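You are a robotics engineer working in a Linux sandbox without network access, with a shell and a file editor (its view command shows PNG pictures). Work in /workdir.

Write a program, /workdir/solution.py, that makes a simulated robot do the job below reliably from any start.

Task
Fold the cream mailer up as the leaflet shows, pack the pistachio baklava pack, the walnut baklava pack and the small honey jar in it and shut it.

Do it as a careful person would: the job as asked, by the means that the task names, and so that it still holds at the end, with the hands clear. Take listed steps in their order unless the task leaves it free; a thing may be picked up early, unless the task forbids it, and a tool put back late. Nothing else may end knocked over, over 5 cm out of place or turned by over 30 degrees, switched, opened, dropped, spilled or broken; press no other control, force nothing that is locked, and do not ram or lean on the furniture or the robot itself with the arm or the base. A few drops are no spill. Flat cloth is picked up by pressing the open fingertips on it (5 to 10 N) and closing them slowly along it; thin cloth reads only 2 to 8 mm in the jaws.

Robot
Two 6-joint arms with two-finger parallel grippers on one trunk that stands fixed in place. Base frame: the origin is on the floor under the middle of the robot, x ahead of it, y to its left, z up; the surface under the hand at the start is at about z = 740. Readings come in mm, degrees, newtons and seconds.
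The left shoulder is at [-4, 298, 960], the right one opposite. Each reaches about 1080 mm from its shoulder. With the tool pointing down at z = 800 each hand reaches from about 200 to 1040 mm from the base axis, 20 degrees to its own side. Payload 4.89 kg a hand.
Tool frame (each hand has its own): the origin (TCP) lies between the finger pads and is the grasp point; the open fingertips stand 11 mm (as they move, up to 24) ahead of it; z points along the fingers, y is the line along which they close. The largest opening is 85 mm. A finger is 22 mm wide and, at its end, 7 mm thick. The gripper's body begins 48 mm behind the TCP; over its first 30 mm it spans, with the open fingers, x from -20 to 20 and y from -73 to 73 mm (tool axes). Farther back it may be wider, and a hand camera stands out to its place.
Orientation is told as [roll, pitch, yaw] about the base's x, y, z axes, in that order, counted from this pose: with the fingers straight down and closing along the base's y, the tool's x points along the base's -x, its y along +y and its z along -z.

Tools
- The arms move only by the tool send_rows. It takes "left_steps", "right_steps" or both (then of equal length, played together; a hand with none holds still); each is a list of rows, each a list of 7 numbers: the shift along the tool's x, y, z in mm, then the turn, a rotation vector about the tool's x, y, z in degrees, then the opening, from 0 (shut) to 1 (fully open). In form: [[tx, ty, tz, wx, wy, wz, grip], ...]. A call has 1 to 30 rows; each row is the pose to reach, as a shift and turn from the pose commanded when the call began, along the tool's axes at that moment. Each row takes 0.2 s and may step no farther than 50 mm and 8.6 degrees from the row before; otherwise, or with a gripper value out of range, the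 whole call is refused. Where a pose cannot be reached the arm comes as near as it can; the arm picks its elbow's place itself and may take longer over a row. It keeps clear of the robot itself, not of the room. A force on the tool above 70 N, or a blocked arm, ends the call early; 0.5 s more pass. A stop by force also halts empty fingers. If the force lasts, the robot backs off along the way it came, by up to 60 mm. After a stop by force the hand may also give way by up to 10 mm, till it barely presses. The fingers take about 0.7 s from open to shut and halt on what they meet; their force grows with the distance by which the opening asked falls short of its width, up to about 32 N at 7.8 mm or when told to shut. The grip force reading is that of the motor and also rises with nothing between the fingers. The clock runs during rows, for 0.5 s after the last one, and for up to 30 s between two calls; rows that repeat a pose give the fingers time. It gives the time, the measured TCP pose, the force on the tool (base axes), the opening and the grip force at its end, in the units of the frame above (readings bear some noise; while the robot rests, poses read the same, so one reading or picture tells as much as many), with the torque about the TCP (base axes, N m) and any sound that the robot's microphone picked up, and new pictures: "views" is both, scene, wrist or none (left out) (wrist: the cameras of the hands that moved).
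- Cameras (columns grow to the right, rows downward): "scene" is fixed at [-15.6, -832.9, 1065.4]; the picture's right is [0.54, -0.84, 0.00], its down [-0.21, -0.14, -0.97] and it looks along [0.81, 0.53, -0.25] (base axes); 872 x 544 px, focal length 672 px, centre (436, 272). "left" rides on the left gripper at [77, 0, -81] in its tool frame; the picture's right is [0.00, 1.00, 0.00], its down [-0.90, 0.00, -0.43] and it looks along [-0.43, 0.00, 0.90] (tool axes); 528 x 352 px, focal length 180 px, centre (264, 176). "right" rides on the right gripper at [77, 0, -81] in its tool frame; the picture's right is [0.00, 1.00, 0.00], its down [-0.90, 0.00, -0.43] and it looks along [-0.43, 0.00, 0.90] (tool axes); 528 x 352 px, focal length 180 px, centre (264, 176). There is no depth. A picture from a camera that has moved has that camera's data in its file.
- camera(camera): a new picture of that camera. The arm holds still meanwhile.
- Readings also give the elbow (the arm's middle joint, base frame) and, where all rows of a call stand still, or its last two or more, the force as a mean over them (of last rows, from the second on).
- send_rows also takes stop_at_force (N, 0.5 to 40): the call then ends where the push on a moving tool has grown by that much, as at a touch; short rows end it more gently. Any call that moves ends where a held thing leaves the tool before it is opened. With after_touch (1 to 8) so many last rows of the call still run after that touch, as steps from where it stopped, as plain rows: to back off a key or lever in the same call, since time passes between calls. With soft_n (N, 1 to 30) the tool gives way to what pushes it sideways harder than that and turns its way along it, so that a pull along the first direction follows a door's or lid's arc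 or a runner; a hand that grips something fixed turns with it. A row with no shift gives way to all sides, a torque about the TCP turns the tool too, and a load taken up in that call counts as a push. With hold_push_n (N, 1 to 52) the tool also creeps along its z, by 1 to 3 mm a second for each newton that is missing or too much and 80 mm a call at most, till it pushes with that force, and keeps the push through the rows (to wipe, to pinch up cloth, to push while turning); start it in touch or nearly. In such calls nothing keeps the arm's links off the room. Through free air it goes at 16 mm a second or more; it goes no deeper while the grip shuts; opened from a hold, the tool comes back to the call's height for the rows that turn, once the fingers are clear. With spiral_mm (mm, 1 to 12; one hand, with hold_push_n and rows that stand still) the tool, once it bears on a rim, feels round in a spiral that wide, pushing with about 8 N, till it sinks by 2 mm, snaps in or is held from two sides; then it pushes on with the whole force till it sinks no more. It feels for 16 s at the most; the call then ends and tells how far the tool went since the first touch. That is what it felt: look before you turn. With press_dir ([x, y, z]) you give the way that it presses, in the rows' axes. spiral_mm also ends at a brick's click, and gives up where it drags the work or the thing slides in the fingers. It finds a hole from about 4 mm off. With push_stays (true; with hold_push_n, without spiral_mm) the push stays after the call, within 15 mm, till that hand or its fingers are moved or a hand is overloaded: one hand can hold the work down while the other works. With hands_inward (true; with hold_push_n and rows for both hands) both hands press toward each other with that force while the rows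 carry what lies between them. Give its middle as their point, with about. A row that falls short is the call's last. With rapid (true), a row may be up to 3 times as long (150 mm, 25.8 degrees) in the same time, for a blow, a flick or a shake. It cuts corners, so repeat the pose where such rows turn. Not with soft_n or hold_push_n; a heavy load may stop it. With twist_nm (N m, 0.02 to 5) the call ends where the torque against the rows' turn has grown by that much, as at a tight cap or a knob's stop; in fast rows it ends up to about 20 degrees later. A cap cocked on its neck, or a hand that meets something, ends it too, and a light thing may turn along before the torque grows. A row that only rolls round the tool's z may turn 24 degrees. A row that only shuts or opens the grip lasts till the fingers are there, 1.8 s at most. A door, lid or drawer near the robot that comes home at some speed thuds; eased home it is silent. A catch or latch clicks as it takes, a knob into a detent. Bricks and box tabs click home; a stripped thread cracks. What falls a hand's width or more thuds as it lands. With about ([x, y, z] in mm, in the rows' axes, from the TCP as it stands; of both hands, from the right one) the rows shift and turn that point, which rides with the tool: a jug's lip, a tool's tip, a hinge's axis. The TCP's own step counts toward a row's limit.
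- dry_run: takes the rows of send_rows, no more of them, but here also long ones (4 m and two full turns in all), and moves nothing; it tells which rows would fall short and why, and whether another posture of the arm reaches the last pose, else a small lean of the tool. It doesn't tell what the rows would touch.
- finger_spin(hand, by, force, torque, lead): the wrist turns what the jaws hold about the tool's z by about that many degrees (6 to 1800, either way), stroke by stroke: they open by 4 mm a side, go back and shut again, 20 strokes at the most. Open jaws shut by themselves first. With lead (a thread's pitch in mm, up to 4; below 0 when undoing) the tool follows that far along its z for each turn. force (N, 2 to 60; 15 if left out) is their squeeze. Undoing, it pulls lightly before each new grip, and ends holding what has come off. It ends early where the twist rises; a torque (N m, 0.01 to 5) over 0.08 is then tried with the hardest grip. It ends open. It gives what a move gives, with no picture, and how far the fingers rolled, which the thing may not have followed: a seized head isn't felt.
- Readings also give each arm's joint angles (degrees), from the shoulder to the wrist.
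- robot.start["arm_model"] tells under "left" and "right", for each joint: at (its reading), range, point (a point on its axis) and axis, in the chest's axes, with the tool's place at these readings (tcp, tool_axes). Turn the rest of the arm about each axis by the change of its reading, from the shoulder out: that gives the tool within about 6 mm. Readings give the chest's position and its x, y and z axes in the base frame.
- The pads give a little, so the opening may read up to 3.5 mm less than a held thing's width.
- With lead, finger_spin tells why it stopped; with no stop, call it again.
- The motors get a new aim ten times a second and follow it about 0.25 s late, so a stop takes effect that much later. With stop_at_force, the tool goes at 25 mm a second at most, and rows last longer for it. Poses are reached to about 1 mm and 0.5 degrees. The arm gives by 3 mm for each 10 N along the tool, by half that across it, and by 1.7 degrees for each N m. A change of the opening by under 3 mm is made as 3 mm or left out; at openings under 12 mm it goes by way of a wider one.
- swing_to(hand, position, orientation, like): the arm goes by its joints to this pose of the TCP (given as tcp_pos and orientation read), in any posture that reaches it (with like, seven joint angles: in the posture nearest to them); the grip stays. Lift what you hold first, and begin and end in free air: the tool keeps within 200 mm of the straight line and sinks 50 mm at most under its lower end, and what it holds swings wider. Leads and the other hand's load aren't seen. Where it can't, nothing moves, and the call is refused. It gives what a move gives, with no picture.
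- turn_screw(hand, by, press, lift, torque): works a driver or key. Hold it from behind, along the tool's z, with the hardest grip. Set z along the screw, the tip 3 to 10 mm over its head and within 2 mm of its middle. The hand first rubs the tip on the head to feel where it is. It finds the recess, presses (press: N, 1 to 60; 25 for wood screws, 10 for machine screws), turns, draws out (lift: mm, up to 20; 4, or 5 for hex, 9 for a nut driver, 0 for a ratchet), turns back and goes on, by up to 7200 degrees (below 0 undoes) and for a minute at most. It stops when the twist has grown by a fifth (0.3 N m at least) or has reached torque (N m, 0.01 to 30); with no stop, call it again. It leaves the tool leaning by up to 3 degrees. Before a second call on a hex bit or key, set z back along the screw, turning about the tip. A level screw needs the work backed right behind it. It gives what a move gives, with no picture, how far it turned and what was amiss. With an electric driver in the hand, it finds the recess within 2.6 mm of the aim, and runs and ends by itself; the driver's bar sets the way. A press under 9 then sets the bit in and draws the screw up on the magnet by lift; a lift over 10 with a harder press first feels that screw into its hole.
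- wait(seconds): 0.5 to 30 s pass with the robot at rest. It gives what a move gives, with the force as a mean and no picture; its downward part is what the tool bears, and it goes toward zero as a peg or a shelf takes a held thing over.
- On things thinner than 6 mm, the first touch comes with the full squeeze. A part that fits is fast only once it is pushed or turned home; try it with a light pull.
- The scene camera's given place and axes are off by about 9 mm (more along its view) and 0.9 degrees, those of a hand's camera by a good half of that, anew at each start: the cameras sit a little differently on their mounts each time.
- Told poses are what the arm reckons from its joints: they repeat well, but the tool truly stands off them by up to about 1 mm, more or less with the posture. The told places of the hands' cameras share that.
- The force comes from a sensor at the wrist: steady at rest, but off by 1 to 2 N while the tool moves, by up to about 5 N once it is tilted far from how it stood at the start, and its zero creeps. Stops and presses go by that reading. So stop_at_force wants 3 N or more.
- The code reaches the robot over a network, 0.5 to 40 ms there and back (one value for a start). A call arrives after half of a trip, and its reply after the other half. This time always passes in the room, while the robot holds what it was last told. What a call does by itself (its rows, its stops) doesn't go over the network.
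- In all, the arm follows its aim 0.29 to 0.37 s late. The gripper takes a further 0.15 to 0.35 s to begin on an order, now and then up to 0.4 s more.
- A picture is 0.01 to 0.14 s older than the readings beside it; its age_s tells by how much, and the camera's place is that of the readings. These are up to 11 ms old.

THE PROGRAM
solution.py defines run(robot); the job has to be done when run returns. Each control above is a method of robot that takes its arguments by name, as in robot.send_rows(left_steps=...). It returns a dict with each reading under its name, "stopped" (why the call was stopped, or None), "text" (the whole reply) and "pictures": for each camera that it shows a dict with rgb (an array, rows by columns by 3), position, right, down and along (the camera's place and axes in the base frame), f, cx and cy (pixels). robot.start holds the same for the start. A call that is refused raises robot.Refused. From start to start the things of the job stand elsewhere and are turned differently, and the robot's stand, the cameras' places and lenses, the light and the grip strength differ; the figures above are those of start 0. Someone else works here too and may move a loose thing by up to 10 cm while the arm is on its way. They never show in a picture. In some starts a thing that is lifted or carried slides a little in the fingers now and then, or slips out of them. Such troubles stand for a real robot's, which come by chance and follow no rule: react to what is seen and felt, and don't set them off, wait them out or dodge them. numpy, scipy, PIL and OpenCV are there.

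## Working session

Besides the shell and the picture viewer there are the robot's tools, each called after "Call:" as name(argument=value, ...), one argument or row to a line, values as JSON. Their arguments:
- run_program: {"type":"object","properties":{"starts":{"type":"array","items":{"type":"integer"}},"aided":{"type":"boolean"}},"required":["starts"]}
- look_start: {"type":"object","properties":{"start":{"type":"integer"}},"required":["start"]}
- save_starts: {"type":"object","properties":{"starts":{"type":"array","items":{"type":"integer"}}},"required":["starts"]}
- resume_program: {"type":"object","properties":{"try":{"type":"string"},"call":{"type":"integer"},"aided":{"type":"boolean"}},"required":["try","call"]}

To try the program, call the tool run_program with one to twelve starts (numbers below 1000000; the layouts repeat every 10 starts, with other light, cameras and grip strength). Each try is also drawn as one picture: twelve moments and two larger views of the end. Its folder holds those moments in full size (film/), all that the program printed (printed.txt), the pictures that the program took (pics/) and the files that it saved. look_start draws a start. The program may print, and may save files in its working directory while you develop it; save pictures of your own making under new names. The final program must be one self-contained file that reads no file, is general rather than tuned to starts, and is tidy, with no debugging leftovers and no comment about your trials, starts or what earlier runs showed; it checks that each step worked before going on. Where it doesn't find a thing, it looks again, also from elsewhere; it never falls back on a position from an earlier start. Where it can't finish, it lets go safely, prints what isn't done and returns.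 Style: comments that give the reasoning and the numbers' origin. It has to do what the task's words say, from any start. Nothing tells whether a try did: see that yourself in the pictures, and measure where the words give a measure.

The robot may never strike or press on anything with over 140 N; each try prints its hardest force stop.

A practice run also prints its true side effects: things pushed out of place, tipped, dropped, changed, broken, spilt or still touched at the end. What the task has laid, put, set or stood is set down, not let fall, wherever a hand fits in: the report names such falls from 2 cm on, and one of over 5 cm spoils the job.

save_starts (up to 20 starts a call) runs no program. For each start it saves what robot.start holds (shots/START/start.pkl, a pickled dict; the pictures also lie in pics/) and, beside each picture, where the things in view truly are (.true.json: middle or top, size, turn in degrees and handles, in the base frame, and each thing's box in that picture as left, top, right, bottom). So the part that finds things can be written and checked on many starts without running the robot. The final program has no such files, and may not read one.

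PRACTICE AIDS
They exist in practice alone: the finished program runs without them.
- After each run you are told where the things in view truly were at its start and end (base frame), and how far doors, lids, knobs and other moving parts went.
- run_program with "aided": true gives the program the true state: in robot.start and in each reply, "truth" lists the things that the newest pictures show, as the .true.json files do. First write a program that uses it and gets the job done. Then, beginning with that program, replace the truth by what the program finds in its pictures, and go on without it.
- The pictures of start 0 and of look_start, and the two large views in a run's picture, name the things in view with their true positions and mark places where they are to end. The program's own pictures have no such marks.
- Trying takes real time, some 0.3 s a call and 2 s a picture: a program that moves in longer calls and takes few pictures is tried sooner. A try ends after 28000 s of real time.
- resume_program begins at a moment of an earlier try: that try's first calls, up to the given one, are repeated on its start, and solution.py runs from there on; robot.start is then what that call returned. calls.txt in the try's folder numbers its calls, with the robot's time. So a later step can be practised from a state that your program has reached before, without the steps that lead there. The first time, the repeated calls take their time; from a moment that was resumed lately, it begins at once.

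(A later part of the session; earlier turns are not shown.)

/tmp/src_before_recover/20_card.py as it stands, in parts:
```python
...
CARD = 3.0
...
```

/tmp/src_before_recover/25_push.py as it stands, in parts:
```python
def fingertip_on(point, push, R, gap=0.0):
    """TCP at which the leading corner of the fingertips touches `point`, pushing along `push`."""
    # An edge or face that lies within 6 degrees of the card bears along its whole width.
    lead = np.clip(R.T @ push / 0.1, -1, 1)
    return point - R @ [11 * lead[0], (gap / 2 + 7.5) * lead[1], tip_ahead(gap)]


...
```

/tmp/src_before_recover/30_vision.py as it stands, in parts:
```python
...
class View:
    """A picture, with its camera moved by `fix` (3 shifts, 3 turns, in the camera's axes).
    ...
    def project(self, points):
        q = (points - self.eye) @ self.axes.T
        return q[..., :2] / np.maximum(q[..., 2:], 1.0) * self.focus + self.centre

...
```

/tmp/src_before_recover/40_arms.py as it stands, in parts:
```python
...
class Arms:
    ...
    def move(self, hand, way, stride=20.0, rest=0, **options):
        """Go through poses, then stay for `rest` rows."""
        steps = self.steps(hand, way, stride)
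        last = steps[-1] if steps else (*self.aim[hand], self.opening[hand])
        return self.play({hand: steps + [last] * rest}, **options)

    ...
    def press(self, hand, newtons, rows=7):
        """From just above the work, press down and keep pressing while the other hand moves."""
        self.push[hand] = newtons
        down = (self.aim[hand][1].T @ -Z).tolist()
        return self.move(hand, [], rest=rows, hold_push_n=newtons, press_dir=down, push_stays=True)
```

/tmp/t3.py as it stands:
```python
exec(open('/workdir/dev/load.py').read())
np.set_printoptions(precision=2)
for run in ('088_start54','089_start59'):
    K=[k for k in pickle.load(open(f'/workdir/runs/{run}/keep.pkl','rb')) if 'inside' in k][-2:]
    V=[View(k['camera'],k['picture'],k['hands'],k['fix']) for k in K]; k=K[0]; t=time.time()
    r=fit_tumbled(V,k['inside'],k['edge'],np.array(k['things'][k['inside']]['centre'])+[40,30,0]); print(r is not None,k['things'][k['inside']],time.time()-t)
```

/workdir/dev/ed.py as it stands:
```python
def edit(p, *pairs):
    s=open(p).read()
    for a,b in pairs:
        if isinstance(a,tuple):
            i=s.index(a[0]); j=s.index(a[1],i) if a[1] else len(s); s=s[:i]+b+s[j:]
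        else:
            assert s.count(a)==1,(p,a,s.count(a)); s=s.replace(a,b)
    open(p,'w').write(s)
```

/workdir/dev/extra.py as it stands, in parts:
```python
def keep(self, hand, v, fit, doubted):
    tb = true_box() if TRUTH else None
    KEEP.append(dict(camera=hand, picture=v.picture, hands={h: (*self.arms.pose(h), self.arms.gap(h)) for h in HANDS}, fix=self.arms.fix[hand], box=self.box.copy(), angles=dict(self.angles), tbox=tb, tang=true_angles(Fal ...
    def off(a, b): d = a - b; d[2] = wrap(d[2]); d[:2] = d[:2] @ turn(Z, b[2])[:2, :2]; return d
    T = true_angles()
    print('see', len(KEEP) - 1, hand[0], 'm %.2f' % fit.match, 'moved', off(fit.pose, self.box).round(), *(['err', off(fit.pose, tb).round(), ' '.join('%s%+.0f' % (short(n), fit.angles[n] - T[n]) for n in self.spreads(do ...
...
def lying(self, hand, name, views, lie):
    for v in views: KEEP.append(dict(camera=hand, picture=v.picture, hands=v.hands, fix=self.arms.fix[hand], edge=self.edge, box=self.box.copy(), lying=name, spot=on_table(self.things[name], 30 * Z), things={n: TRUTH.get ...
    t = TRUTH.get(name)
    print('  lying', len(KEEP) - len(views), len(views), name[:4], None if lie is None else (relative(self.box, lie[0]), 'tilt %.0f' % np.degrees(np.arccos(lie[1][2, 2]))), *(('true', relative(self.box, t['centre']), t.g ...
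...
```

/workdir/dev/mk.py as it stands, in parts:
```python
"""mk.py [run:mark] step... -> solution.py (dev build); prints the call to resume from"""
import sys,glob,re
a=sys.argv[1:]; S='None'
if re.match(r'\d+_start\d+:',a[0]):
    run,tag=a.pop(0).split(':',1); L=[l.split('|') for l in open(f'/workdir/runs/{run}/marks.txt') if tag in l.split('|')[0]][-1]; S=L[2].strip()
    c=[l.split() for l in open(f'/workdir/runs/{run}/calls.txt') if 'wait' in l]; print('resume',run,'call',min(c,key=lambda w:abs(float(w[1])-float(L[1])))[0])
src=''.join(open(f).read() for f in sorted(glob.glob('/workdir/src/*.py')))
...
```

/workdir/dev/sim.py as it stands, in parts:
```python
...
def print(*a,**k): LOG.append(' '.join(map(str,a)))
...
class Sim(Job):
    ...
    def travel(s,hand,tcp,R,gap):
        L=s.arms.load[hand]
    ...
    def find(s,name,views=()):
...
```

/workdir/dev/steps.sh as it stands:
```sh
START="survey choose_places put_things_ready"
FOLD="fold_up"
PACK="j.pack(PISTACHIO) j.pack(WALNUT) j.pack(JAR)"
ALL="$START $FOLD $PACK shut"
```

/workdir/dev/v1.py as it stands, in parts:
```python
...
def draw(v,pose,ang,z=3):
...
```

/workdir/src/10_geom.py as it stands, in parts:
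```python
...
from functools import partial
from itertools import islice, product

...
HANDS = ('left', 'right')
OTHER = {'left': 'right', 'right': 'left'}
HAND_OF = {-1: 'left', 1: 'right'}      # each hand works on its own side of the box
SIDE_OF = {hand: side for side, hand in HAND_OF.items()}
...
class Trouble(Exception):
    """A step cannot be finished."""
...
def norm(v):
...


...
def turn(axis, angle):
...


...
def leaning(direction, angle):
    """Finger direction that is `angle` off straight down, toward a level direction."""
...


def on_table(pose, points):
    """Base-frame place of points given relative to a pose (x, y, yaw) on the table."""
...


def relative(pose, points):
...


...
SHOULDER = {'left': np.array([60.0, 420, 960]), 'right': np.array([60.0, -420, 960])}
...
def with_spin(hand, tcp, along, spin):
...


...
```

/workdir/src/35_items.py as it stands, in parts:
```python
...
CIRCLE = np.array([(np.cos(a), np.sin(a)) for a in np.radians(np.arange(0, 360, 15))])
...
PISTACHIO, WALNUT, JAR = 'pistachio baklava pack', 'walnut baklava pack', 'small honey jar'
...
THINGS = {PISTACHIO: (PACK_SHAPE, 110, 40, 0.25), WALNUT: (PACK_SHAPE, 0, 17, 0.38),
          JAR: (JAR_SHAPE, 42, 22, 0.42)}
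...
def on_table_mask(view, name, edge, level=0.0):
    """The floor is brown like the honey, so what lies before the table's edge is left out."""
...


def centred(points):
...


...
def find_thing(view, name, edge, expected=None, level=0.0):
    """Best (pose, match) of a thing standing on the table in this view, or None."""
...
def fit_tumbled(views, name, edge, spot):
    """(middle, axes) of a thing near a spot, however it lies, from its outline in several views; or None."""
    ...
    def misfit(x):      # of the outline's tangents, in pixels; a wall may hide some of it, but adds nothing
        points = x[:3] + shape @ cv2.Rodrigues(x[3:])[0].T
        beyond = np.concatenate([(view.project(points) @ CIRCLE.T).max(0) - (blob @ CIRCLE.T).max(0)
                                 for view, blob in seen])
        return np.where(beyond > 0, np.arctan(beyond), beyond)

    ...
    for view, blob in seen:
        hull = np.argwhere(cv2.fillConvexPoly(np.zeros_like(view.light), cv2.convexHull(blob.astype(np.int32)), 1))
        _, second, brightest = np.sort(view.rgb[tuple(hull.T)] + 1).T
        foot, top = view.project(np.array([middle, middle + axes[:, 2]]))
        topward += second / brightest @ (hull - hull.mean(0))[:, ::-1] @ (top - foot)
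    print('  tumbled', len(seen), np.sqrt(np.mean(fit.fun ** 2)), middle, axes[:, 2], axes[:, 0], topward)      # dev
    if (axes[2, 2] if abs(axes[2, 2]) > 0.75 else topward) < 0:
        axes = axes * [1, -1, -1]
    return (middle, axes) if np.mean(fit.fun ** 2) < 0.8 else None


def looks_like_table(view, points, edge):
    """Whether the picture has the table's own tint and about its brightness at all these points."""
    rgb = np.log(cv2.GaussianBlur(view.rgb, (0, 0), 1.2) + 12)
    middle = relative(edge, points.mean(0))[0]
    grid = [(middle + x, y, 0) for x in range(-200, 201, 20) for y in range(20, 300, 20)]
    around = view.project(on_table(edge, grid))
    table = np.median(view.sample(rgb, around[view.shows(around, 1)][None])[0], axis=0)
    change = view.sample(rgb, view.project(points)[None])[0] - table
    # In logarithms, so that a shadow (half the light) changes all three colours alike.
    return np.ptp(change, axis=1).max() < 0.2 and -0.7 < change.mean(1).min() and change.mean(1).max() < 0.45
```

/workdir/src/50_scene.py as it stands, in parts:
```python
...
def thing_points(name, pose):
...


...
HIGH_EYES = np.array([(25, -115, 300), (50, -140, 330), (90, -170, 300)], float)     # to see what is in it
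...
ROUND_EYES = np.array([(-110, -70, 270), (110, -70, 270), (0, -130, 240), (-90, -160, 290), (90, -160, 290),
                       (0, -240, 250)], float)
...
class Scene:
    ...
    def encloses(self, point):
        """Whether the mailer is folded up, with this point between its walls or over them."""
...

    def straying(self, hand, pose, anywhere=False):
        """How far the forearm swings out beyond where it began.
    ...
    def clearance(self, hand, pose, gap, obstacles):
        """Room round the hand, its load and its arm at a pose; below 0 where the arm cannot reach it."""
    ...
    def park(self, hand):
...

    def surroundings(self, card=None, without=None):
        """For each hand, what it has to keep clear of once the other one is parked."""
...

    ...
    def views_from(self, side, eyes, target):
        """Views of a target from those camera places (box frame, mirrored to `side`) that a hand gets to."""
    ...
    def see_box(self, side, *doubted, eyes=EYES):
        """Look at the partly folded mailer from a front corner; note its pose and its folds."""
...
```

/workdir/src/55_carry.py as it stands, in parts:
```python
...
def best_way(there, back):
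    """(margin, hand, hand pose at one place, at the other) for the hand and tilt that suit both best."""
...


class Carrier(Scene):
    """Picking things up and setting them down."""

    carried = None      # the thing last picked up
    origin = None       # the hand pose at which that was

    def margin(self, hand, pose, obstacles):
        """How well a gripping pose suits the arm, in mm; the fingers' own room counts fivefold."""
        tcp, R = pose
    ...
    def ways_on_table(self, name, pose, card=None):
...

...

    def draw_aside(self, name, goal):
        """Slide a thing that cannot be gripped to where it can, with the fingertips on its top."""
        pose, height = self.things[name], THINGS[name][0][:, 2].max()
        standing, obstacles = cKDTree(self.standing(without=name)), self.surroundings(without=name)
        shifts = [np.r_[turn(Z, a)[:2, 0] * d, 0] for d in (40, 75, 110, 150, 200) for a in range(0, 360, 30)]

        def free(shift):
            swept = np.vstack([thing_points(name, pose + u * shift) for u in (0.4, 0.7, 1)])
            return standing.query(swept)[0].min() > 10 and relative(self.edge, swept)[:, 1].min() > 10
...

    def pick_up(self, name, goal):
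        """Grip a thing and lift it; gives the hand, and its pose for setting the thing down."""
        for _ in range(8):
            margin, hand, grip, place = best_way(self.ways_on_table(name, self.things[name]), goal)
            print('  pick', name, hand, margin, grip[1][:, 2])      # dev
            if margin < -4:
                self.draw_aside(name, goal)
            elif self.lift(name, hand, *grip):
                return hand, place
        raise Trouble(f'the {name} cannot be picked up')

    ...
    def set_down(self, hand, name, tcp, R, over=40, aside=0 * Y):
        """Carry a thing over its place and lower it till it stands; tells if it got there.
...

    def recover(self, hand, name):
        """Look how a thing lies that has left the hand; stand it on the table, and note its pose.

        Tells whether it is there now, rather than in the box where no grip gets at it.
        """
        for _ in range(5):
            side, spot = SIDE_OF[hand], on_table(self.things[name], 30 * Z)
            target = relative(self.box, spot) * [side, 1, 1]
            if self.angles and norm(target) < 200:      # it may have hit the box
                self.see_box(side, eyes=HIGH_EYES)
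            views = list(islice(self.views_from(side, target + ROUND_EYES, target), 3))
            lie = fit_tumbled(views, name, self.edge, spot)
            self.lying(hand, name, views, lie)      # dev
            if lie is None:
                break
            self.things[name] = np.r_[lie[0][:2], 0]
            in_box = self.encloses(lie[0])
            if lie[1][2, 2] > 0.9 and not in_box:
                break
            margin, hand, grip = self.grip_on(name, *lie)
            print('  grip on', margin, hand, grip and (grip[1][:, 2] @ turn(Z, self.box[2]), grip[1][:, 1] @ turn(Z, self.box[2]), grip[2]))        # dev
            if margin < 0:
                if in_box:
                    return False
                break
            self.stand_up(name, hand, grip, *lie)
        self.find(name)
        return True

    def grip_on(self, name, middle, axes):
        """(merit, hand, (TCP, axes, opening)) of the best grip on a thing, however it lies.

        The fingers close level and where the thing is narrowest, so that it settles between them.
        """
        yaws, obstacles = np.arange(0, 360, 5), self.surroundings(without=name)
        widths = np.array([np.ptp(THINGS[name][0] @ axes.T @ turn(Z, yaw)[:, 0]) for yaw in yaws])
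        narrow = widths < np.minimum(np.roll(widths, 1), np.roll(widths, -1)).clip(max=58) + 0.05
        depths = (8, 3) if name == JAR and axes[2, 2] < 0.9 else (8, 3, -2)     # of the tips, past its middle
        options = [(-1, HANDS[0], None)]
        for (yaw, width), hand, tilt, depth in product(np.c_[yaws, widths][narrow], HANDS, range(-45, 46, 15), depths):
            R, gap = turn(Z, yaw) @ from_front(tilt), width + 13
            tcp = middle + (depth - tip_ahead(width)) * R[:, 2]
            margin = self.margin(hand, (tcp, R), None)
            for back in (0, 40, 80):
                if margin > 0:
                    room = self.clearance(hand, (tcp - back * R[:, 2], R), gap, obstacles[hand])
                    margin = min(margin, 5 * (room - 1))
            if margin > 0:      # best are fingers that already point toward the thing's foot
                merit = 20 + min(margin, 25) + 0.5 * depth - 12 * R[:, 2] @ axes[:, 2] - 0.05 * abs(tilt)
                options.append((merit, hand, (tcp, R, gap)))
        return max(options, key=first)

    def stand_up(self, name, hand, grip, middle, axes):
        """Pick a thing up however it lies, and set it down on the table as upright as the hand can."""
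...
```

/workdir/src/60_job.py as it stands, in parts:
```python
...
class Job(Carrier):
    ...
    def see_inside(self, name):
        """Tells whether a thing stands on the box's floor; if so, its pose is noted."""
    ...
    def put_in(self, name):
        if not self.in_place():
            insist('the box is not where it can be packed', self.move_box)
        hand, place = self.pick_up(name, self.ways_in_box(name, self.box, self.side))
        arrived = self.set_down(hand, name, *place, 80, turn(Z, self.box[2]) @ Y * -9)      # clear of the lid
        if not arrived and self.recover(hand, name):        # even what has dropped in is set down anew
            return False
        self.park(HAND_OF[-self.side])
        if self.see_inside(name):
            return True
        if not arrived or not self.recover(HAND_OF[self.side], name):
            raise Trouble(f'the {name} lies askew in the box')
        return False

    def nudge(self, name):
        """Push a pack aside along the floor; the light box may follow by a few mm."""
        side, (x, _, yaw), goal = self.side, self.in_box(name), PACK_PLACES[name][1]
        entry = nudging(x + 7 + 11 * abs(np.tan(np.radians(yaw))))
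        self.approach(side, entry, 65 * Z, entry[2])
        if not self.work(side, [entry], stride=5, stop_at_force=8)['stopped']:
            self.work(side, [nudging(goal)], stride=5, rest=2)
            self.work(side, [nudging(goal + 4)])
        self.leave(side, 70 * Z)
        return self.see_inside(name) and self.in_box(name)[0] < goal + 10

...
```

Call:
resume_program(
  try="084_start54",
  call=206,
  aided=true,
)

```text
start 54: the program ran to its end; ended at 828 s after 161 calls; force stops 0; side effects: small honey jar was let fall 5 cm into its place; picture: runs/091_start54/film.png
truly, at the start (base frame, mm): cream mailer middle [747.0, -294.0, 741.0], turned -159.0 degrees; pistachio baklava pack middle [946.0, -121.0, 754.0], turned 64.0 degrees; cream mailer inside top [748.0, -298.0, 743.0], turned -159.0 degrees; walnut baklava pack middle [1064.0, -195.0, 754.0], turned 4.0 degrees; small honey jar middle [574.0, -590.0, 756.0], turned 45.0 degrees; cream mailer front wall middle [716.0, -213.0, 741.0], turned to 0.0 degrees (shut 90.0, open 0.0); cream mailer left front ear middle [823.0, -173.0, 741.0], turned to -0.0 degrees (shut 90.0, open 0.0); cream mailer right front ear middle [609.0, -255.0, 741.0], turned to -0.0 degrees (shut 90.0, open 0.0); cream mailer right lid wing middle [711.0, -493.0, 741.0], turned to 0.0 degrees (shut 90.0, open 0.0); cream mailer right back ear middle [670.0, -415.0, 741.0], turned to 0.0 degrees (shut 90.0, open 0.0); cream mailer right inner wall middle [568.0, -363.0, 741.0], turned to 0.0 degrees (shut 90.0, open 0.0); cream mailer right wall top middle [599.0, -351.0, 741.0], turned to 0.0 degrees (shut 90.0, open 0.0); cream mailer right outer wall middle [631.0, -339.0, 741.0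], turned to -0.0 degrees (shut 90.0, open 0.0); cream mailer left outer wall middle [862.0, -250.0, 741.0], turned to -0.0 degrees (shut 90.0, open 0.0); cream mailer left wall top middle [894.0, -238.0, 741.0], turned to 0.0 degrees (shut 90.0, open 0.0); cream mailer lid middle [808.0, -455.0, 741.0], turned to -0.0 degrees (shut 90.0, open 0.0)
truly, at the end (base frame, mm): cream mailer middle [698.0, -321.0, 741.0], turned -105.0 degrees; pistachio baklava pack middle [710.0, -273.0, 757.0], turned -15.0 degrees; cream mailer inside top [702.0, -322.0, 743.0], turned -105.0 degrees; walnut baklava pack middle [699.0, -316.0, 757.0], turned -15.0 degrees; small honey jar middle [700.0, -300.0, 787.0], turned 122.0 degrees; cream mailer tuck flap middle [776.0, -342.0, 937.0], turned to -0.0 degrees (shut 90.0, open 0.0); cream mailer lid middle [762.0, -339.0, 857.0], turned to -9.6 degrees (shut 90.0, open 0.0); cream mailer front wall middle [643.0, -307.0, 772.0], turned to 89.7 degrees (shut 90.0, open 0.0); cream mailer right wall top middle [674.0, -408.0, 802.0], turned to 90.5 degrees (shut 90.0, open 0.0); cream mailer right lid wing middle [732.0, -439.0, 858.0], turned to 7.9 degrees (shut 90.0, open 0.0); cream mailer left wall top middle [721.0, -234.0, 802.0], turned to 92.6 degrees (shut 90.0, open 0.0); cream mailer left lid wing middle [790.0, -238.0, 857.0], turned to 0.0 degrees (shut 90.0, open 0.0); cream mailer right inner wall middle [675.0, -405.0, 772.0], turned to 88.9 degrees (shut 90.0, open 0.0); cream mailer right outer wall middle [673.0, -412.0, 772.0], turned to 89.5 degrees (shut 90.0, open 0.0); cream mailer left inner wall middle [720.0, -238.0, 772.0], turned to 86.7 degrees (shut 90.0, open 0.0); cream mailer left outer wall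 middle [722.0, -231.0, 772.0], turned to 89.6 degrees (shut 90.0, open 0.0)
truly, parts that move: cream mailer front wall turns from 90 (shut) to 0 (open) degrees: 0 at the start, 0 to 89.7 on the way, 89.7 at the end; cream mailer left front ear turns from 90 (shut) to 0 (open) degrees: -0 at the start, -0 to 89.5 on the way, 89.5 at the end; cream mailer right front ear turns from 90 (shut) to 0 (open) degrees: -0 at the start, -0 to -0 on the way, -0 at the end; cream mailer right lid wing turns from 90 (shut) to 0 (open) degrees: 0 at the start, 0 to 7.9 on the way, 7.9 at the end; cream mailer right back ear turns from 90 (shut) to 0 (open) degrees: 0 at the start, 0 to 0 on the way, 0 at the end; cream mailer right inner wall turns from 90 (shut) to 0 (open) degrees: 0 at the start, 0 to 88.9 on the way, 88.9 at the end; cream mailer right wall top turns from 90 (shut) to 0 (open) degrees: 0 at the start, 0 to 91.9 on the way, 90.5 at the end; cream mailer right outer wall turns from 90 (shut) to 0 (open) degrees: -0 at the start, -0 to 89.6 on the way, 89.5 at the end
TROUBLE j.pack(JAR) the small honey jar is out of reach
```

```bash
cd /workdir; cut -c1-210 runs/091_start54/log.txt
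```

```text
== drop2(j,p=[(-18,-25,110)],w=[(-40,-9,110,0,0,20)],s=[(-20,-10,115,40,0,0)]) 488.4
see 0 r m 0.60 moved [ 0. -3.  1.] err [0. 0. 1.]  | tR=90 wR=8 lid=-10 iR=89 oR=90 front=90 back=89 tL=93 feL=90 iL=87
  pick pistachio baklava pack right 69.75234352530342 [ 0.  0. -1.]
  seen (array([ 681.4, -625.7,  162. ]), np.float64(0.9551796890236335)) [-1.2  0.1 -0.3]
  gap 43.9 19.6
  DROP pistachio baklava pack [-18. -25. 110.] height 75.01824258431839
  lost pistachio baklava pack
  down [-23.7   5.8  71.8] [-0.2 -0.7  0.9]
see 1 r m 0.58 moved [-0. -0. -0.] err [0. 0. 0.]  | 
  tumbled 3 0.7487972305968169 [ 683.  -307.5  780.8] [ 0.7 -0.2  0.7] [ 0.7 -0.2 -0.7] 471.5220574676387
  lying 2 3 pist (array([-18.9, -17.5,  40.8]), 'tilt 47') true [-17.5 -17.1  44. ] 45
  grip on 57.150639610888945 right (array([ 0.,  0., -1.]), array([-1.,  0.,  0.]), np.float64(57.19960185100723))
  gripped 43.9 57.19960185100723 [-0.1  0.1  0.4]
  righted 18.136423061472918 47.21727874284221 [202.5  -9.5  20.6]
  held 5 off (tool) [-1.  -0.4 -2.5] tilt 0
   ! stopped in row 6 (right hand): the force on the tool changed by as much as was asked; the commanded pose now lies on the row's line, as far along as the tool got
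  down [0.5 0.1 2.8] [-0.5 -0.6  2. ]
  tumbled 3 0.7947390839805377 [ 646.6 -524.4  749.8] [ 0.3 -0.   1. ] [ 1.  -0.  -0.3] 376.5894947911605
  lying 6 3 pist (array([200.1,   2.4,   9.8]), 'tilt 15') true [200.6  -1.2  14. ] 0
  pick pistachio baklava pack right 69.582090433334 [ 0.  0. -1.]
  seen (array([ 644.3, -524.2,    0. ]), np.float64(0.9571271463033915)) [-0.3 -0.5  2.2]
  gap 43.9 19.9
  held 9 off (tool) [ 1.5  0.3 -0.2] tilt 0
   ! stopped in row 6 (right hand): the force on the tool changed by as much as was asked; the commanded pose now lies on the row's line, as far along as the tool got
  down [ 0.  -0.2 -0.1] [-0.2 -0.5  1.7]
see 10 r m 0.56 moved [-0. -0. -0.] err [ 0. -0.  0.]  | 
  inside 11 pist ('0.95', array([-17.2,   5.2])) true [-17.5  -0.5  17. ]
see 12 r m 0.56 moved [-7.  1. -0.] err [0. 0. 0.]  | 
  inside 13 pist ('0.93', array([-45.8,   3.4])) true [-44.4  -0.5  17. ]
== j.pack(PISTACHIO) 644.8
  pick walnut baklava pack right 40.03803271386429 [ 0.4 -0.2 -0.9]
  seen (array([ 468. , -638.7,  152.3]), np.float64(0.9496416963621412)) [-0.4  0.3  0.3]
  gap 43.9 19.5
  DROP walnut baklava pack [-40.  -9. 110.   0.   0.  20.] height 77.59126020301505
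  lost walnut baklava pack
  down [12.8 56.2 74.1] [-1.1 -1.1  0.1]
see 14 r m 0.52 moved [-0. -1. -0.] err [-0. -0.  0.]  | 
  tumbled 3 0.8818393187494115 [ 707.6 -283.2  784.1] [ 0.1 -0.   1. ] [ 1.   0.1 -0.1] 1469.1308173371447
  lying 15 3 waln (array([-41.1,   0.3,  44.1]), 'tilt 6') true [-39.7  -2.1  45. ] 0
  grip on 51.00733825886268 right (array([-0.2,  0.5, -0.9]), array([-0.9, -0.3,  0. ]), np.float64(58.12182287123629))
  gripped 44.5 58.12182287123629 [-0.5 -0.9  0.2]
  righted 16.07948341381012 35.67666986921294 [202.8 -10.6  24.3]
  held 18 off (tool) [ 1.7  0.2 -2.3] tilt 5
   ! stopped in row 4 (right hand): the force on the tool changed by as much as was asked; the commanded pose now lies on the row's line, as far along as the tool got
  down [0.  0.4 8.5] [-1.1 -0.5  0.8]
  tumbled 3 0.7935768848368668 [ 646.  -516.   750.3] [ 0.2 -0.1  1. ] [ 1.   0.  -0.2] 639.1370180421786
  lying 19 3 waln (array([199.7,   1. ,  10.3]), 'tilt 13') true [200.4  -1.9  14. ] 0
  pick walnut baklava pack right 69.58226866417182 [ 0.  0. -1.]
  seen (array([ 643.5, -516.6,    1.1]), np.float64(0.9531150216419499)) [-0.5 -1.   2.6]
  gap 43.9 19.6
  held 22 off (tool) [1.1 0.2 0.4] tilt 0
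   ! stopped in row 6 (right hand): the force on the tool changed by as much as was asked; the commanded pose now lies on the row's line, as far along as the tool got
  down [ 0.6 -0.5  0.4] [ 0.  -0.9  1.6]
see 23 r m 0.55 moved [-0.  0. -0.] err [-0. -0. -0.]  | 
  inside 24 waln ('0.94', array([18.4,  4.4])) true [18.7 -0.2 17. ]
see 25 r m 0.55 moved [-1.  0.  0.] err [ 1. -1.  0.]  | 
  inside 26 waln ('0.95', array([-4.7,  4.2])) true [-5.1 -0.3 17. ]
== j.pack(WALNUT) 778.2
  pick small honey jar right 65.26736412183298 [ 0.1 -0.2 -1. ]
  seen (array([ 610.8, -696.5,    0. ]), np.float64(0.7113732004386875)) [0.3 0.  0. ]
  gap 41.6 19.5
  DROP small honey jar [-20. -10. 115.  40.   0.   0.] height 70.37484759910217
  lost small honey jar
  down [18.4 67.5 70.7] [-0.8 -1.7  0.3]
see 27 r m 0.54 moved [-1.  0. -0.] err [-0. -0. -0.]  | 
  tumbled 3 0.9995693939470807 [ 703.9 -302.3  778.1] [-0.5  0.2  0.8] [-0.6  0.6 -0.5] 13.999905996200207
  lying 28 3 smal None true [-20.8  -3.1  47. ] 0
  pick small honey jar right -10.02043265402258 [ 0.  0. -1.]
TROUBLE j.pack(JAR) the small honey jar is out of reach
```

View /workdir/runs/091_start54/film.png

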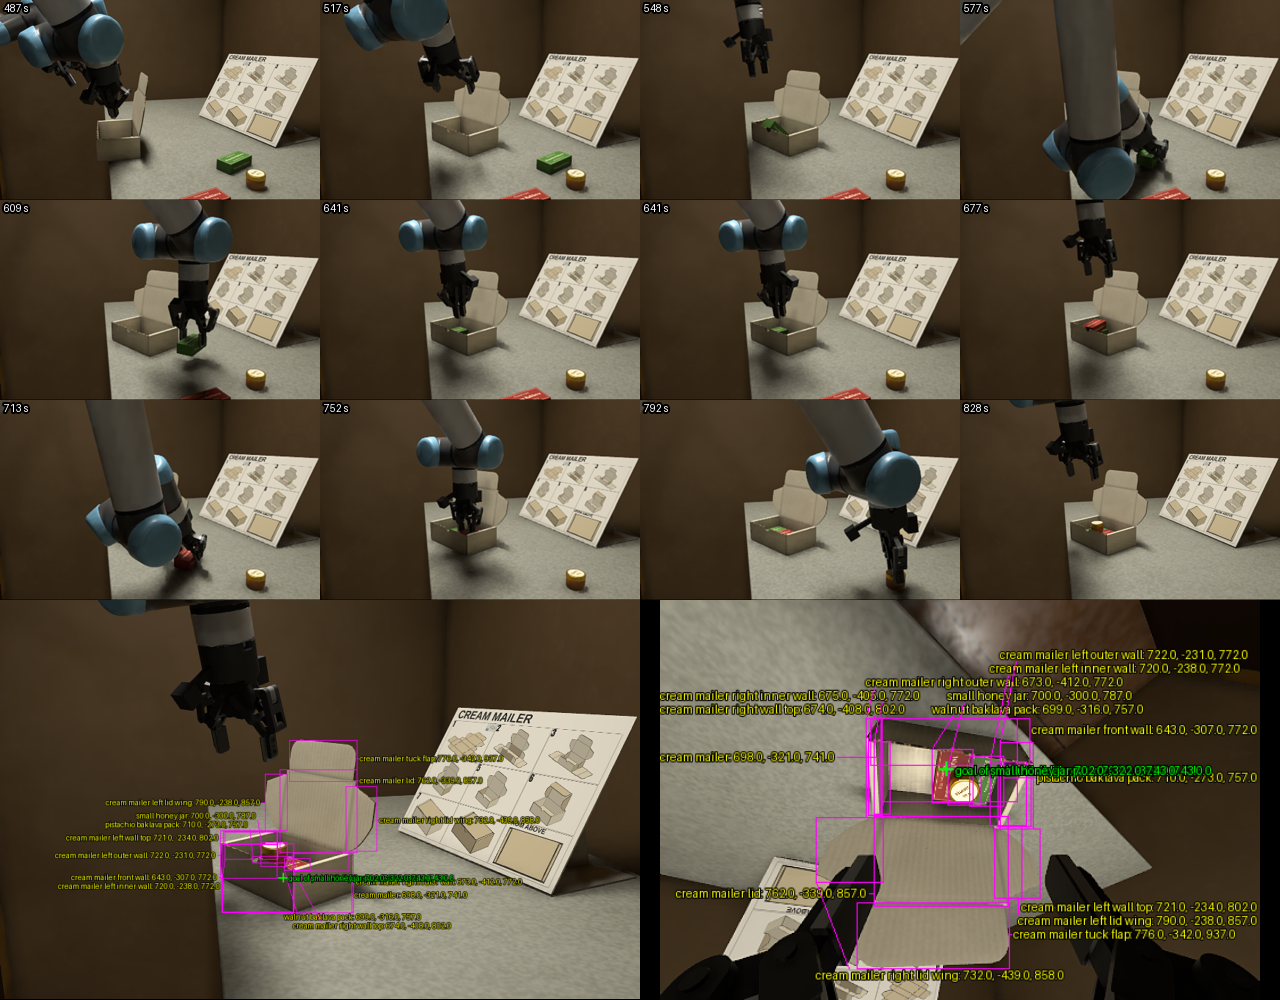

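```bash
cd /workdir; cat > /tmp/t5.py <<'E'
exec(open('/workdir/dev/load.py').read())
ims=[]
for run in sys.argv[1:]:
  K=[k for k in pickle.load(open(f'/workdir/runs/{run}/keep.pkl','rb')) if 'lying' in k]
  for k in K:
    v=View(k['camera'],k['picture'],k['hands'],k['fix']); n=k['lying']; m=on_table_mask(v,n,k['edge']); t=k['things'][n]
    c=v.project(np.array(t['centre'])).astype(int); Z_=3
    im=np.array(k['picture']['rgb']).astype(np.uint8); sl=np.s_[c[1]-45:c[1]+45,c[0]-45:c[0]+45]
    a=cv2.resize(im[sl],None,fx=Z_,fy=Z_,interpolation=cv2.INTER_NEAREST); mm=cv2.resize(m[sl].astype(np.uint8),None,fx=Z_,fy=Z_,interpolation=cv2.INTER_NEAREST)
    a[(mm>0)&(cv2.erode(mm,np.ones((3,3)))==0)]=(255,0,255)
    if not t.get('tilt'):
        P=np.array(t['centre'])+centred(THINGS[n][0])@turn(Z,t['yaw']).T; h=cv2.convexHull(((v.project(P)-c+45.5)*Z_-.5).round().astype(np.int32)); cv2.polylines(a,[h],True,(0,255,255),1)
    ims.append(a)
while len(ims)%6: ims.append(0*ims[0])
Image.fromarray(np.vstack([np.hstack(ims[i:i+6]) for i in range(0,len(ims),6)])).save('/tmp/a.png')
E
python3 /tmp/t5.py 091_start54
```

```text
(no output)
```

View /tmp/a.png

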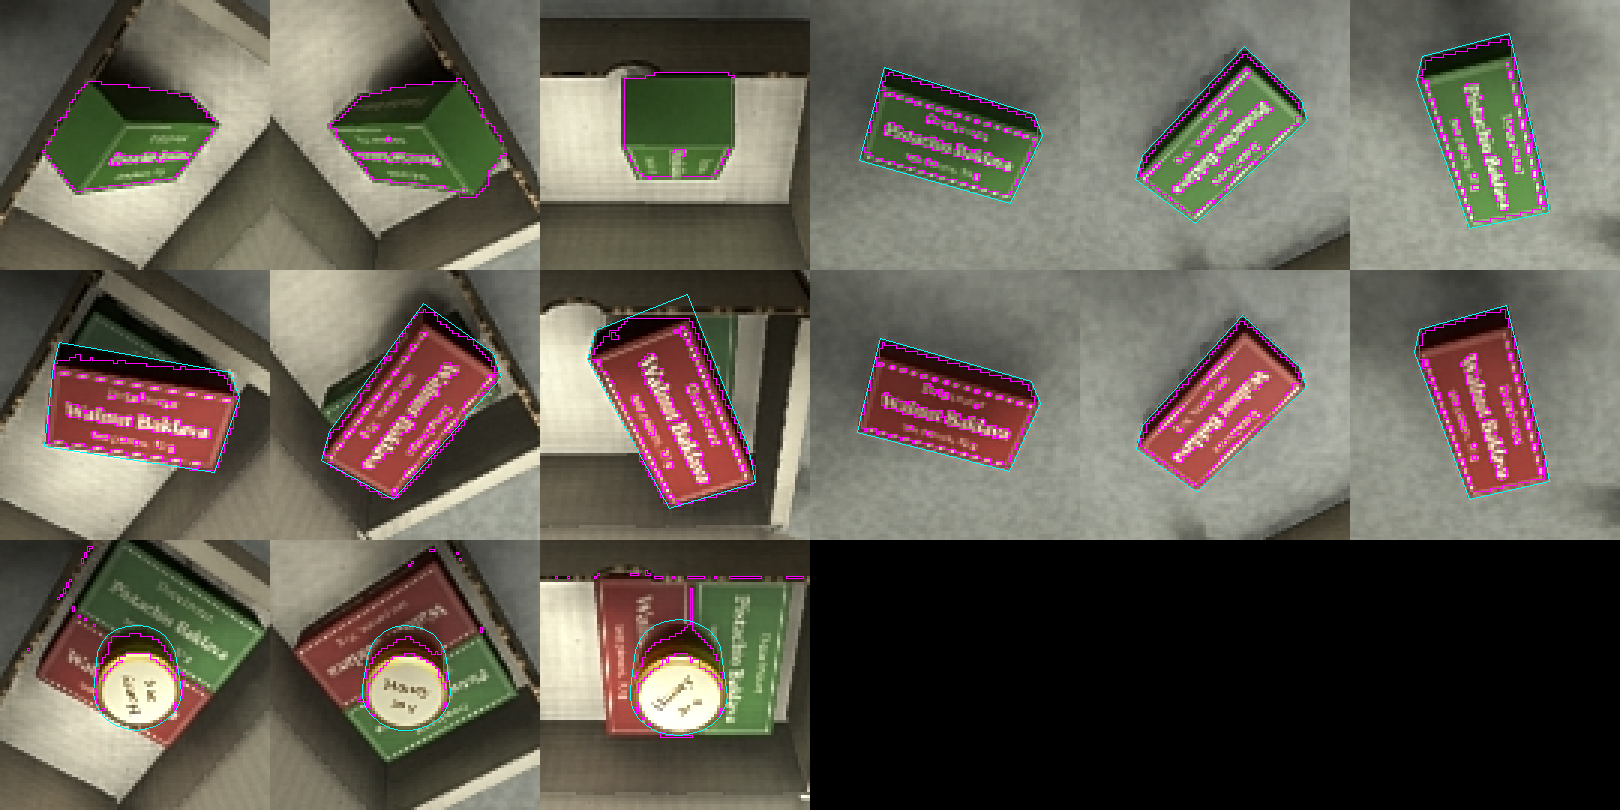

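```bash
cd /workdir; python3 - <<'E'
exec(open('dev/ed.py').read())
edit('src/35_items.py',
("""        beyond = np.concatenate([(view.project(points) @ CIRCLE.T).max(0) - (blob @ CIRCLE.T).max(0)
                                 for view, blob in seen])
""","""        beyond = np.concatenate([(view.project(points) @ CIRCLE.T).max(0) - (blob @ CIRCLE.T).max(0)
                                 for view, blob in seen]) - 0.8     # the blurred rim lacks the colour
"""),
("def looks_like_table",'''def find_dropped(views, name, edge, spot):
    """As `fit_tumbled`, but an upright jar shows little amber: that is known by two views that agree."""
    for level in (0, CARD + 28) if name == JAR else ():     # on the table or the floor, or on a pack
        fits = [find_thing(view, name, edge, spot, level) for view in views]
        print('  upright?', level, fits)        # dev
        for (a, _), (b, _) in combinations([fit for fit in fits if fit and fit[1] > 0.55], 2):
            if norm(a - b) < 6:
                return on_table((a + b) / 2, (level + 17) * Z), np.eye(3)
    return fit_tumbled(views, name, edge, spot)


def looks_like_table'''))
edit('src/10_geom.py',("import islice, product","import combinations, islice, product"))
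edit('src/55_carry.py',("lie = fit_tumbled(","lie = find_dropped("))
E
cat > /tmp/t6.py <<'E'
exec(open('/workdir/dev/load.py').read())
from itertools import groupby
np.set_printoptions(precision=2)
for run in sys.argv[1:]:
  K=[k for k in pickle.load(open(f'/workdir/runs/{run}/keep.pkl','rb'))]
  for key,G in groupby(K,lambda k:tuple(k['spot']) if 'lying' in k else None):
    if key is None: continue
    G=list(G); k=G[0]; n=k['lying']; t=k['things'][n]
    r=find_dropped([View(k['camera'],k['picture'],k['hands'],k['fix']) for k in G],n,k['edge'],k['spot'])
    print(run,n[:4],None if r is None else (r[0]-t['centre'],'tilt %.0f'%np.degrees(np.arccos(r[1][2,2]))),'true',t.get('tilt'))
E
python3 /tmp/t6.py 091_start54; sed -i 's/fit_tumbled/find_dropped/' /tmp/t3.py; python3 /tmp/t3.py
```

```text
  tumbled 3 0.659109499133985 [ 681.98 -308.04  783.26] [ 0.69 -0.19  0.69] [-0.67  0.18  0.72] 467.63526735017956
091_start54 pist (array([-1.02,  0.96, -0.74]), 'tilt 46') true 45
  tumbled 3 0.6711673698816514 [ 645.25 -524.25  751.29] [ 0.2  -0.02  0.98] [-0.98  0.02  0.2 ] 358.5492281407721
091_start54 pist (array([ 2.25, -0.25, -2.71]), 'tilt 12') true 0
  tumbled 3 0.76514693563362 [ 706.5  -283.59  784.04] [-0.03 -0.08  1.  ] [-0.99 -0.12 -0.04] 1271.5330361969213
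091_start54 waln (array([ 1.5 ,  0.41, -0.96]), 'tilt 5') true 0
  tumbled 3 0.6542507198132047 [ 644.68 -516.    751.61] [ 0.16 -0.06  0.99] [ 0.99  0.02 -0.15] 602.5924183882576
091_start54 waln (array([ 1.68, -0.  , -2.39]), 'tilt 10') true 0
  upright? 0 [(array([ 706.79, -315.52,    0.  ]), np.float64(0.7623402310279203)), (array([ 713.95, -287.97,    0.  ]), np.float64(0.7707530964023175)), (array([ 720.93, -304.68,    0.  ]), np.float64(0.7451305479611547))]
  upright? 31.0 [(array([ 701.25, -299.65,    0.  ]), np.float64(0.6156265892175234)), (array([ 698.93, -302.01,    0.  ]), np.float64(0.6426011989043718)), (array([ 701.69, -299.88,    0.  ]), np.float64(0.6842518956102864))]
091_start54 smal (array([ 0.09, -0.83,  1.  ]), 'tilt 0') true 0
  tumbled 2 0.3341410428702206 [ 680.91 -308.33  782.13] [ 0.7  -0.19  0.69] [-0.67  0.15  0.73] 514.6599732194645
True {'name': 'pistachio baklava pack', 'centre': [681.0, -309.0, 785.0], 'size': [88.0, 44.0, 28.0], 'yaw': -14.0, 'tilt': 47, 'foot_top_z': [743.0, 826.0]} 0.8360693454742432
  upright? 0 [None, None]
  upright? 31.0 [None, None]
  tumbled 2 0.5736986123657156 [710.87 208.53 784.23] [-0.08 -1.   -0.04] [ 0.76 -0.03 -0.65] -36.00184104397364
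True {'name': 'small honey jar', 'centre': [708.0, 212.0, 792.0], 'size': [42.0, 42.0, 33.0], 'yaw': 177.0, 'tilt': 89, 'foot_top_z': [767.0, 817.0]} 0.7881159782409668
```

```bash
cd /workdir; sed -i 's/np.mean(fit.fun \*\* 2) < 0.8/np.mean(fit.fun ** 2) < 1.2/' src/35_items.py; . dev/steps.sh; python3 dev/mk.py 084_start54:fold_up 'drop2(j,p=[(82,-9,110),(98,-9,110)],w=[(-22,-9,110),(-80,-9,110,0,0,60)],s=[(21,-10,115),(94,-10,115)])' $PACK 'tell(j)'
```

```text
resume 084_start54 call 206
```

Call:
resume_program(
  try="084_start54",
  call=206,
  aided=true,
)

```text
start 54: the program ran to its end; ended at 561 s after 35 calls; force stops 0; side effects: gift pistachio was dropped, not set down; pistachio baklava pack was let fall 6 cm into its place; picture: runs/092_start54/film.png
truly, at the start (base frame, mm): cream mailer middle [747.0, -294.0, 741.0], turned -159.0 degrees; pistachio baklava pack middle [946.0, -121.0, 754.0], turned 64.0 degrees; cream mailer inside top [748.0, -298.0, 743.0], turned -159.0 degrees; walnut baklava pack middle [1064.0, -195.0, 754.0], turned 4.0 degrees; small honey jar middle [574.0, -590.0, 756.0], turned 45.0 degrees; cream mailer front wall middle [716.0, -213.0, 741.0], turned to 0.0 degrees (shut 90.0, open 0.0); cream mailer left front ear middle [823.0, -173.0, 741.0], turned to -0.0 degrees (shut 90.0, open 0.0); cream mailer right front ear middle [609.0, -255.0, 741.0], turned to -0.0 degrees (shut 90.0, open 0.0); cream mailer right lid wing middle [711.0, -493.0, 741.0], turned to 0.0 degrees (shut 90.0, open 0.0); cream mailer right back ear middle [670.0, -415.0, 741.0], turned to 0.0 degrees (shut 90.0, open 0.0); cream mailer right inner wall middle [568.0, -363.0, 741.0], turned to 0.0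 degrees (shut 90.0, open 0.0); cream mailer right wall top middle [599.0, -351.0, 741.0], turned to 0.0 degrees (shut 90.0, open 0.0); cream mailer right outer wall middle [631.0, -339.0, 741.0], turned to -0.0 degrees (shut 90.0, open 0.0); cream mailer left outer wall middle [862.0, -250.0, 741.0], turned to -0.0 degrees (shut 90.0, open 0.0); cream mailer left wall top middle [894.0, -238.0, 741.0], turned to 0.0 degrees (shut 90.0, open 0.0); cream mailer lid middle [808.0, -455.0, 741.0], turned to -0.0 degrees (shut 90.0, open 0.0)
truly, at the end (base frame, mm): cream mailer middle [696.0, -330.0, 741.0], turned -105.0 degrees; pistachio baklava pack middle [670.0, -396.0, 765.0], turned -15.0 degrees; cream mailer inside top [700.0, -331.0, 743.0], turned -105.0 degrees; walnut baklava pack middle [467.0, -639.0, 754.0], turned -29.0 degrees; small honey jar middle [610.0, -696.0, 756.0], turned -12.0 degrees; cream mailer tuck flap middle [775.0, -351.0, 937.0], turned to -0.0 degrees (shut 90.0, open 0.0); cream mailer lid middle [761.0, -348.0, 857.0], turned to -9.7 degrees (shut 90.0, open 0.0); cream mailer right lid wing middle [731.0, -448.0, 858.0], turned to 7.9 degrees (shut 90.0, open 0.0); cream mailer right wall top middle [673.0, -417.0, 802.0], turned to 90.5 degrees (shut 90.0, open 0.0); cream mailer left lid wing middle [788.0, -247.0, 857.0], turned to 0.0 degrees (shut 90.0, open 0.0); cream mailer front wall middle [641.0, -316.0, 772.0], turned to 89.7 degrees (shut 90.0, open 0.0); cream mailer left wall top middle [719.0, -243.0, 802.0], turned to 92.6 degrees (shut 90.0, open 0.0); cream mailer right inner wall middle [674.0, -414.0, 772.0], turned to 88.8 degrees (shut 90.0, open 0.0); cream mailer right outer wall middle [672.0, -421.0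, 772.0], turned to 89.5 degrees (shut 90.0, open 0.0); cream mailer back wall middle [751.0, -345.0, 772.0], turned to 89.4 degrees (shut 90.0, open 0.0); cream mailer left inner wall middle [718.0, -247.0, 772.0], turned to 86.7 degrees (shut 90.0, open 0.0)
truly, parts that move: cream mailer front wall turns from 90 (shut) to 0 (open) degrees: 0 at the start, 0 to 89.7 on the way, 89.7 at the end; cream mailer left front ear turns from 90 (shut) to 0 (open) degrees: -0 at the start, -0 to 89.5 on the way, 89.5 at the end; cream mailer right front ear turns from 90 (shut) to 0 (open) degrees: -0 at the start, -0 to -0 on the way, -0 at the end; cream mailer right lid wing turns from 90 (shut) to 0 (open) degrees: 0 at the start, 0 to 7.9 on the way, 7.9 at the end; cream mailer right back ear turns from 90 (shut) to 0 (open) degrees: 0 at the start, 0 to 0 on the way, 0 at the end; cream mailer right inner wall turns from 90 (shut) to 0 (open) degrees: 0 at the start, 0 to 88.8 on the way, 88.8 at the end; cream mailer right wall top turns from 90 (shut) to 0 (open) degrees: 0 at the start, 0 to 91.9 on the way, 90.5 at the end; cream mailer right outer wall turns from 90 (shut) to 0 (open) degrees: -0 at the start, -0 to 89.7 on the way, 89.5 at the end
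TROUBLE j.pack(PISTACHIO) the pistachio baklava pack lies askew in the box
```

```bash
cd /workdir; grep -v "force on the tool changed\|^see\|  seen\|  held\|upright?" runs/092_start54/log.txt | cut -c1-170
```

```text
== drop2(j,p=[(82,-9,110),(98,-9,110)],w=[(-22,-9,110),(-80,-9,110,0,0,60)],s=[(21,-10,115),(94,-10,115)]) 488.4
  pick pistachio baklava pack right 69.75234352530342 [ 0.  0. -1.]
  gap 43.9 20.1
  DROP pistachio baklava pack [ 82.  -9. 110.] height 75.01824258431839
  lost pistachio baklava pack
  down [-34.  -94.8  71.9] [-0.4 -0.4  0.6]
  tumbled 3 0.9366136597599274 [ 671.7 -397.8  764.2] [-0.2 -1.   0. ] [ 1.  -0.2  0. ] -142.52216533194195
  lying 2 3 pist (array([70.8, -6.6, 24.2]), 'tilt 92') true [69.5 -8.7 25. ] 90
  grip on -1 left None
  inside 6 pist None true [70.5 -8.  25. ]
  inside 8 pist None true [70.5 -8.  25. ]
TROUBLE j.pack(PISTACHIO) the pistachio baklava pack lies askew in the box
```

```bash
cd /workdir; python3 - <<'E'
exec(open('dev/ed.py').read())
edit('src/55_carry.py',
(("    def draw_aside(self, name, goal):","    def pick_up("),
'''    def draw(self, name, top, shift):
        """Slide a thing along with the fingertips on its top; gives the hand that did it."""
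        obstacles, options = self.surroundings(without=name), []
        for hand, lean, spin in product(HANDS, (10, 25, 40, 55), (0, 45, -45, 90, -90)):
            R = with_spin(hand, top, leaning(top - SHOULDER[hand], lean), spin)
            tcp = fingertip_on(top, -Z, R)
            room = min(self.clearance(hand, (tcp + by, R), 0, obstacles[hand]) for by in (0 * Z, 40 * Z, shift))
            share = 0.45 if self.straying(hand, (tcp, R)) > 15 else 1
            options.append((min(room, 20) * share - 0.05 * lean, hand, tcp, R))
        room, hand, tcp, R = max(options, key=first)
        if room < 0:
            raise Trouble(f'the {name} is out of reach')
        print('  draw', name, hand, shift @ turn(Z, self.box[2]), room)        # dev
        self.park(OTHER[hand])
        self.travel(hand, tcp + 35 * Z, R, 0)
        self.arms.move(hand, [(tcp + 2 * Z, R)], 15, stop_at_force=8)
        self.arms.press(hand, 11)       # the reading of a leaning hand may be 5 N off
        self.arms.move(hand, [(self.arms.aim[hand][0] + shift, R)], 8, 2,
                       hold_push_n=11, press_dir=(R.T @ -Z).tolist())
        self.arms.shift(hand, 40 * Z)
        self.things[name] = self.things[name] + shift
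        return hand

    def draw_aside(self, name, goal):
        """Slide a thing that cannot be gripped to where it can."""
        pose, standing = self.things[name], cKDTree(self.standing(without=name))

        def free(shift):
            swept = np.vstack([thing_points(name, pose + u * shift) for u in (0.4, 0.7, 1)])
            return standing.query(swept)[0].min() > 10 and relative(self.edge, swept)[:, 1].min() > 10

        def merit(shift):       # no farther than it takes for an easy grip
            return min(best_way(self.ways_on_table(name, pose + shift), goal)[0], 35) - 0.03 * norm(shift)

        margin, shift = max(((merit(shift), shift) for shift in all_round(40, 75, 110, 150, 200) if free(shift)),
                            key=first, default=(-1, None))
        if margin <= 0:
            raise Trouble(f'the {name} is out of reach')
        self.draw(name, on_table(pose, THINGS[name][0][:, 2].max() * Z), shift)
        self.find(name)

'''),
("class Carrier(Scene):",'''def all_round(*lengths):
    """Level shifts every 30 degrees."""
    return [turn(Z, angle) @ X * length for length in lengths for angle in range(0, 360, 30)]


class Carrier(Scene):'''),
(("    def recover(self, hand, name):","    def grip_on("),
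'''    def recover(self, hand, name):
        """Look how a thing lies that has left the hand; stand it on the table, and note its pose.

        One that has dropped into the box is fetched out too, to be set down in it properly.
        """
        for _ in range(6):
            side, spot = SIDE_OF[hand], on_table(self.things[name], 30 * Z)
            target = relative(self.box, spot) * [side, 1, 1]
            self.park(OTHER[hand])
            if self.angles and norm(target) < 200:      # it may have moved the box
                self.see_box(side, eyes=HIGH_EYES)
            views = list(islice(self.views_from(side, target + ROUND_EYES, target), 3))
            lie = find_dropped(views, name, self.edge, spot)
            self.lying(hand, name, views, lie)      # dev
            if lie is None:
                break
            middle, axes = lie
            self.things[name] = np.r_[middle[:2], 0]
            if axes[2, 2] > 0.9 and not self.encloses(middle):
                break
            hand, grip = self.grip_on(name, middle, axes)
            print('  grip on', hand, grip and (grip[1][:, 2] @ turn(Z, self.box[2]), grip[1][:, 1] @ turn(Z, self.box[2]), grip[2]))        # dev
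            if grip:
                self.stand_up(name, hand, grip, middle, axes)
            else:
                hand = self.draw_free(name, middle, axes)
        self.find(name)

    def draw_free(self, name, middle, axes):
        """Slide or tip a thing away from what leaves a finger no room beside it."""
        standing = self.standing(without=name)
        near = cKDTree(standing[standing[:, 2] > middle[2] - 10][:, :2])
        shift = max(all_round(20, 40), key=lambda shift: min(
            near.query((middle + shift)[:2])[0], 2 * relative(self.edge, middle + shift)[1]))
        height = (np.ptp(THINGS[name][0], axis=0) / 2 / (abs(axes[2]) + 1e-6)).min()       # right above its middle
        return self.draw(name, middle + height * Z, shift)

'''),
('"""(merit, hand, (TCP, axes, opening)) of the best grip on a thing, however it lies.','"""The hand and the (TCP, axes, opening) that best grip a thing, however it lies; or None twice.'),
("options = [(-1, HANDS[0], None)]","options = [(-np.inf, None, None)]"),
("merit = 20 + min(margin, 25)","merit = min(margin, 25)"),
("""                options.append((merit, hand, (tcp, R, gap)))
        return max(options, key=first)
""","""                options.append((merit, hand, (tcp, R, gap)))
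        return max(options, key=first)[1:]
"""))
edit('src/60_job.py',
(("        arrived = self.set_down(hand, name, *place, 80","    def nudge(self, name):"),
'''        if self.set_down(hand, name, *place, 80, turn(Z, self.box[2]) @ Y * -9):        # clear of the lid
            self.park(HAND_OF[-self.side])
            if self.see_inside(name):
                return True
        self.recover(hand, name)
        return False

'''))
E
. dev/steps.sh; python3 dev/mk.py 084_start54:fold_up 'drop2(j,p=[(82,-9,110),(98,-9,110)],w=[(-22,-9,110),(-80,-9,110,0,0,60)],s=[(21,-10,115),(94,-10,115)])' $PACK 'tell(j)'
```

```text
resume 084_start54 call 206
```

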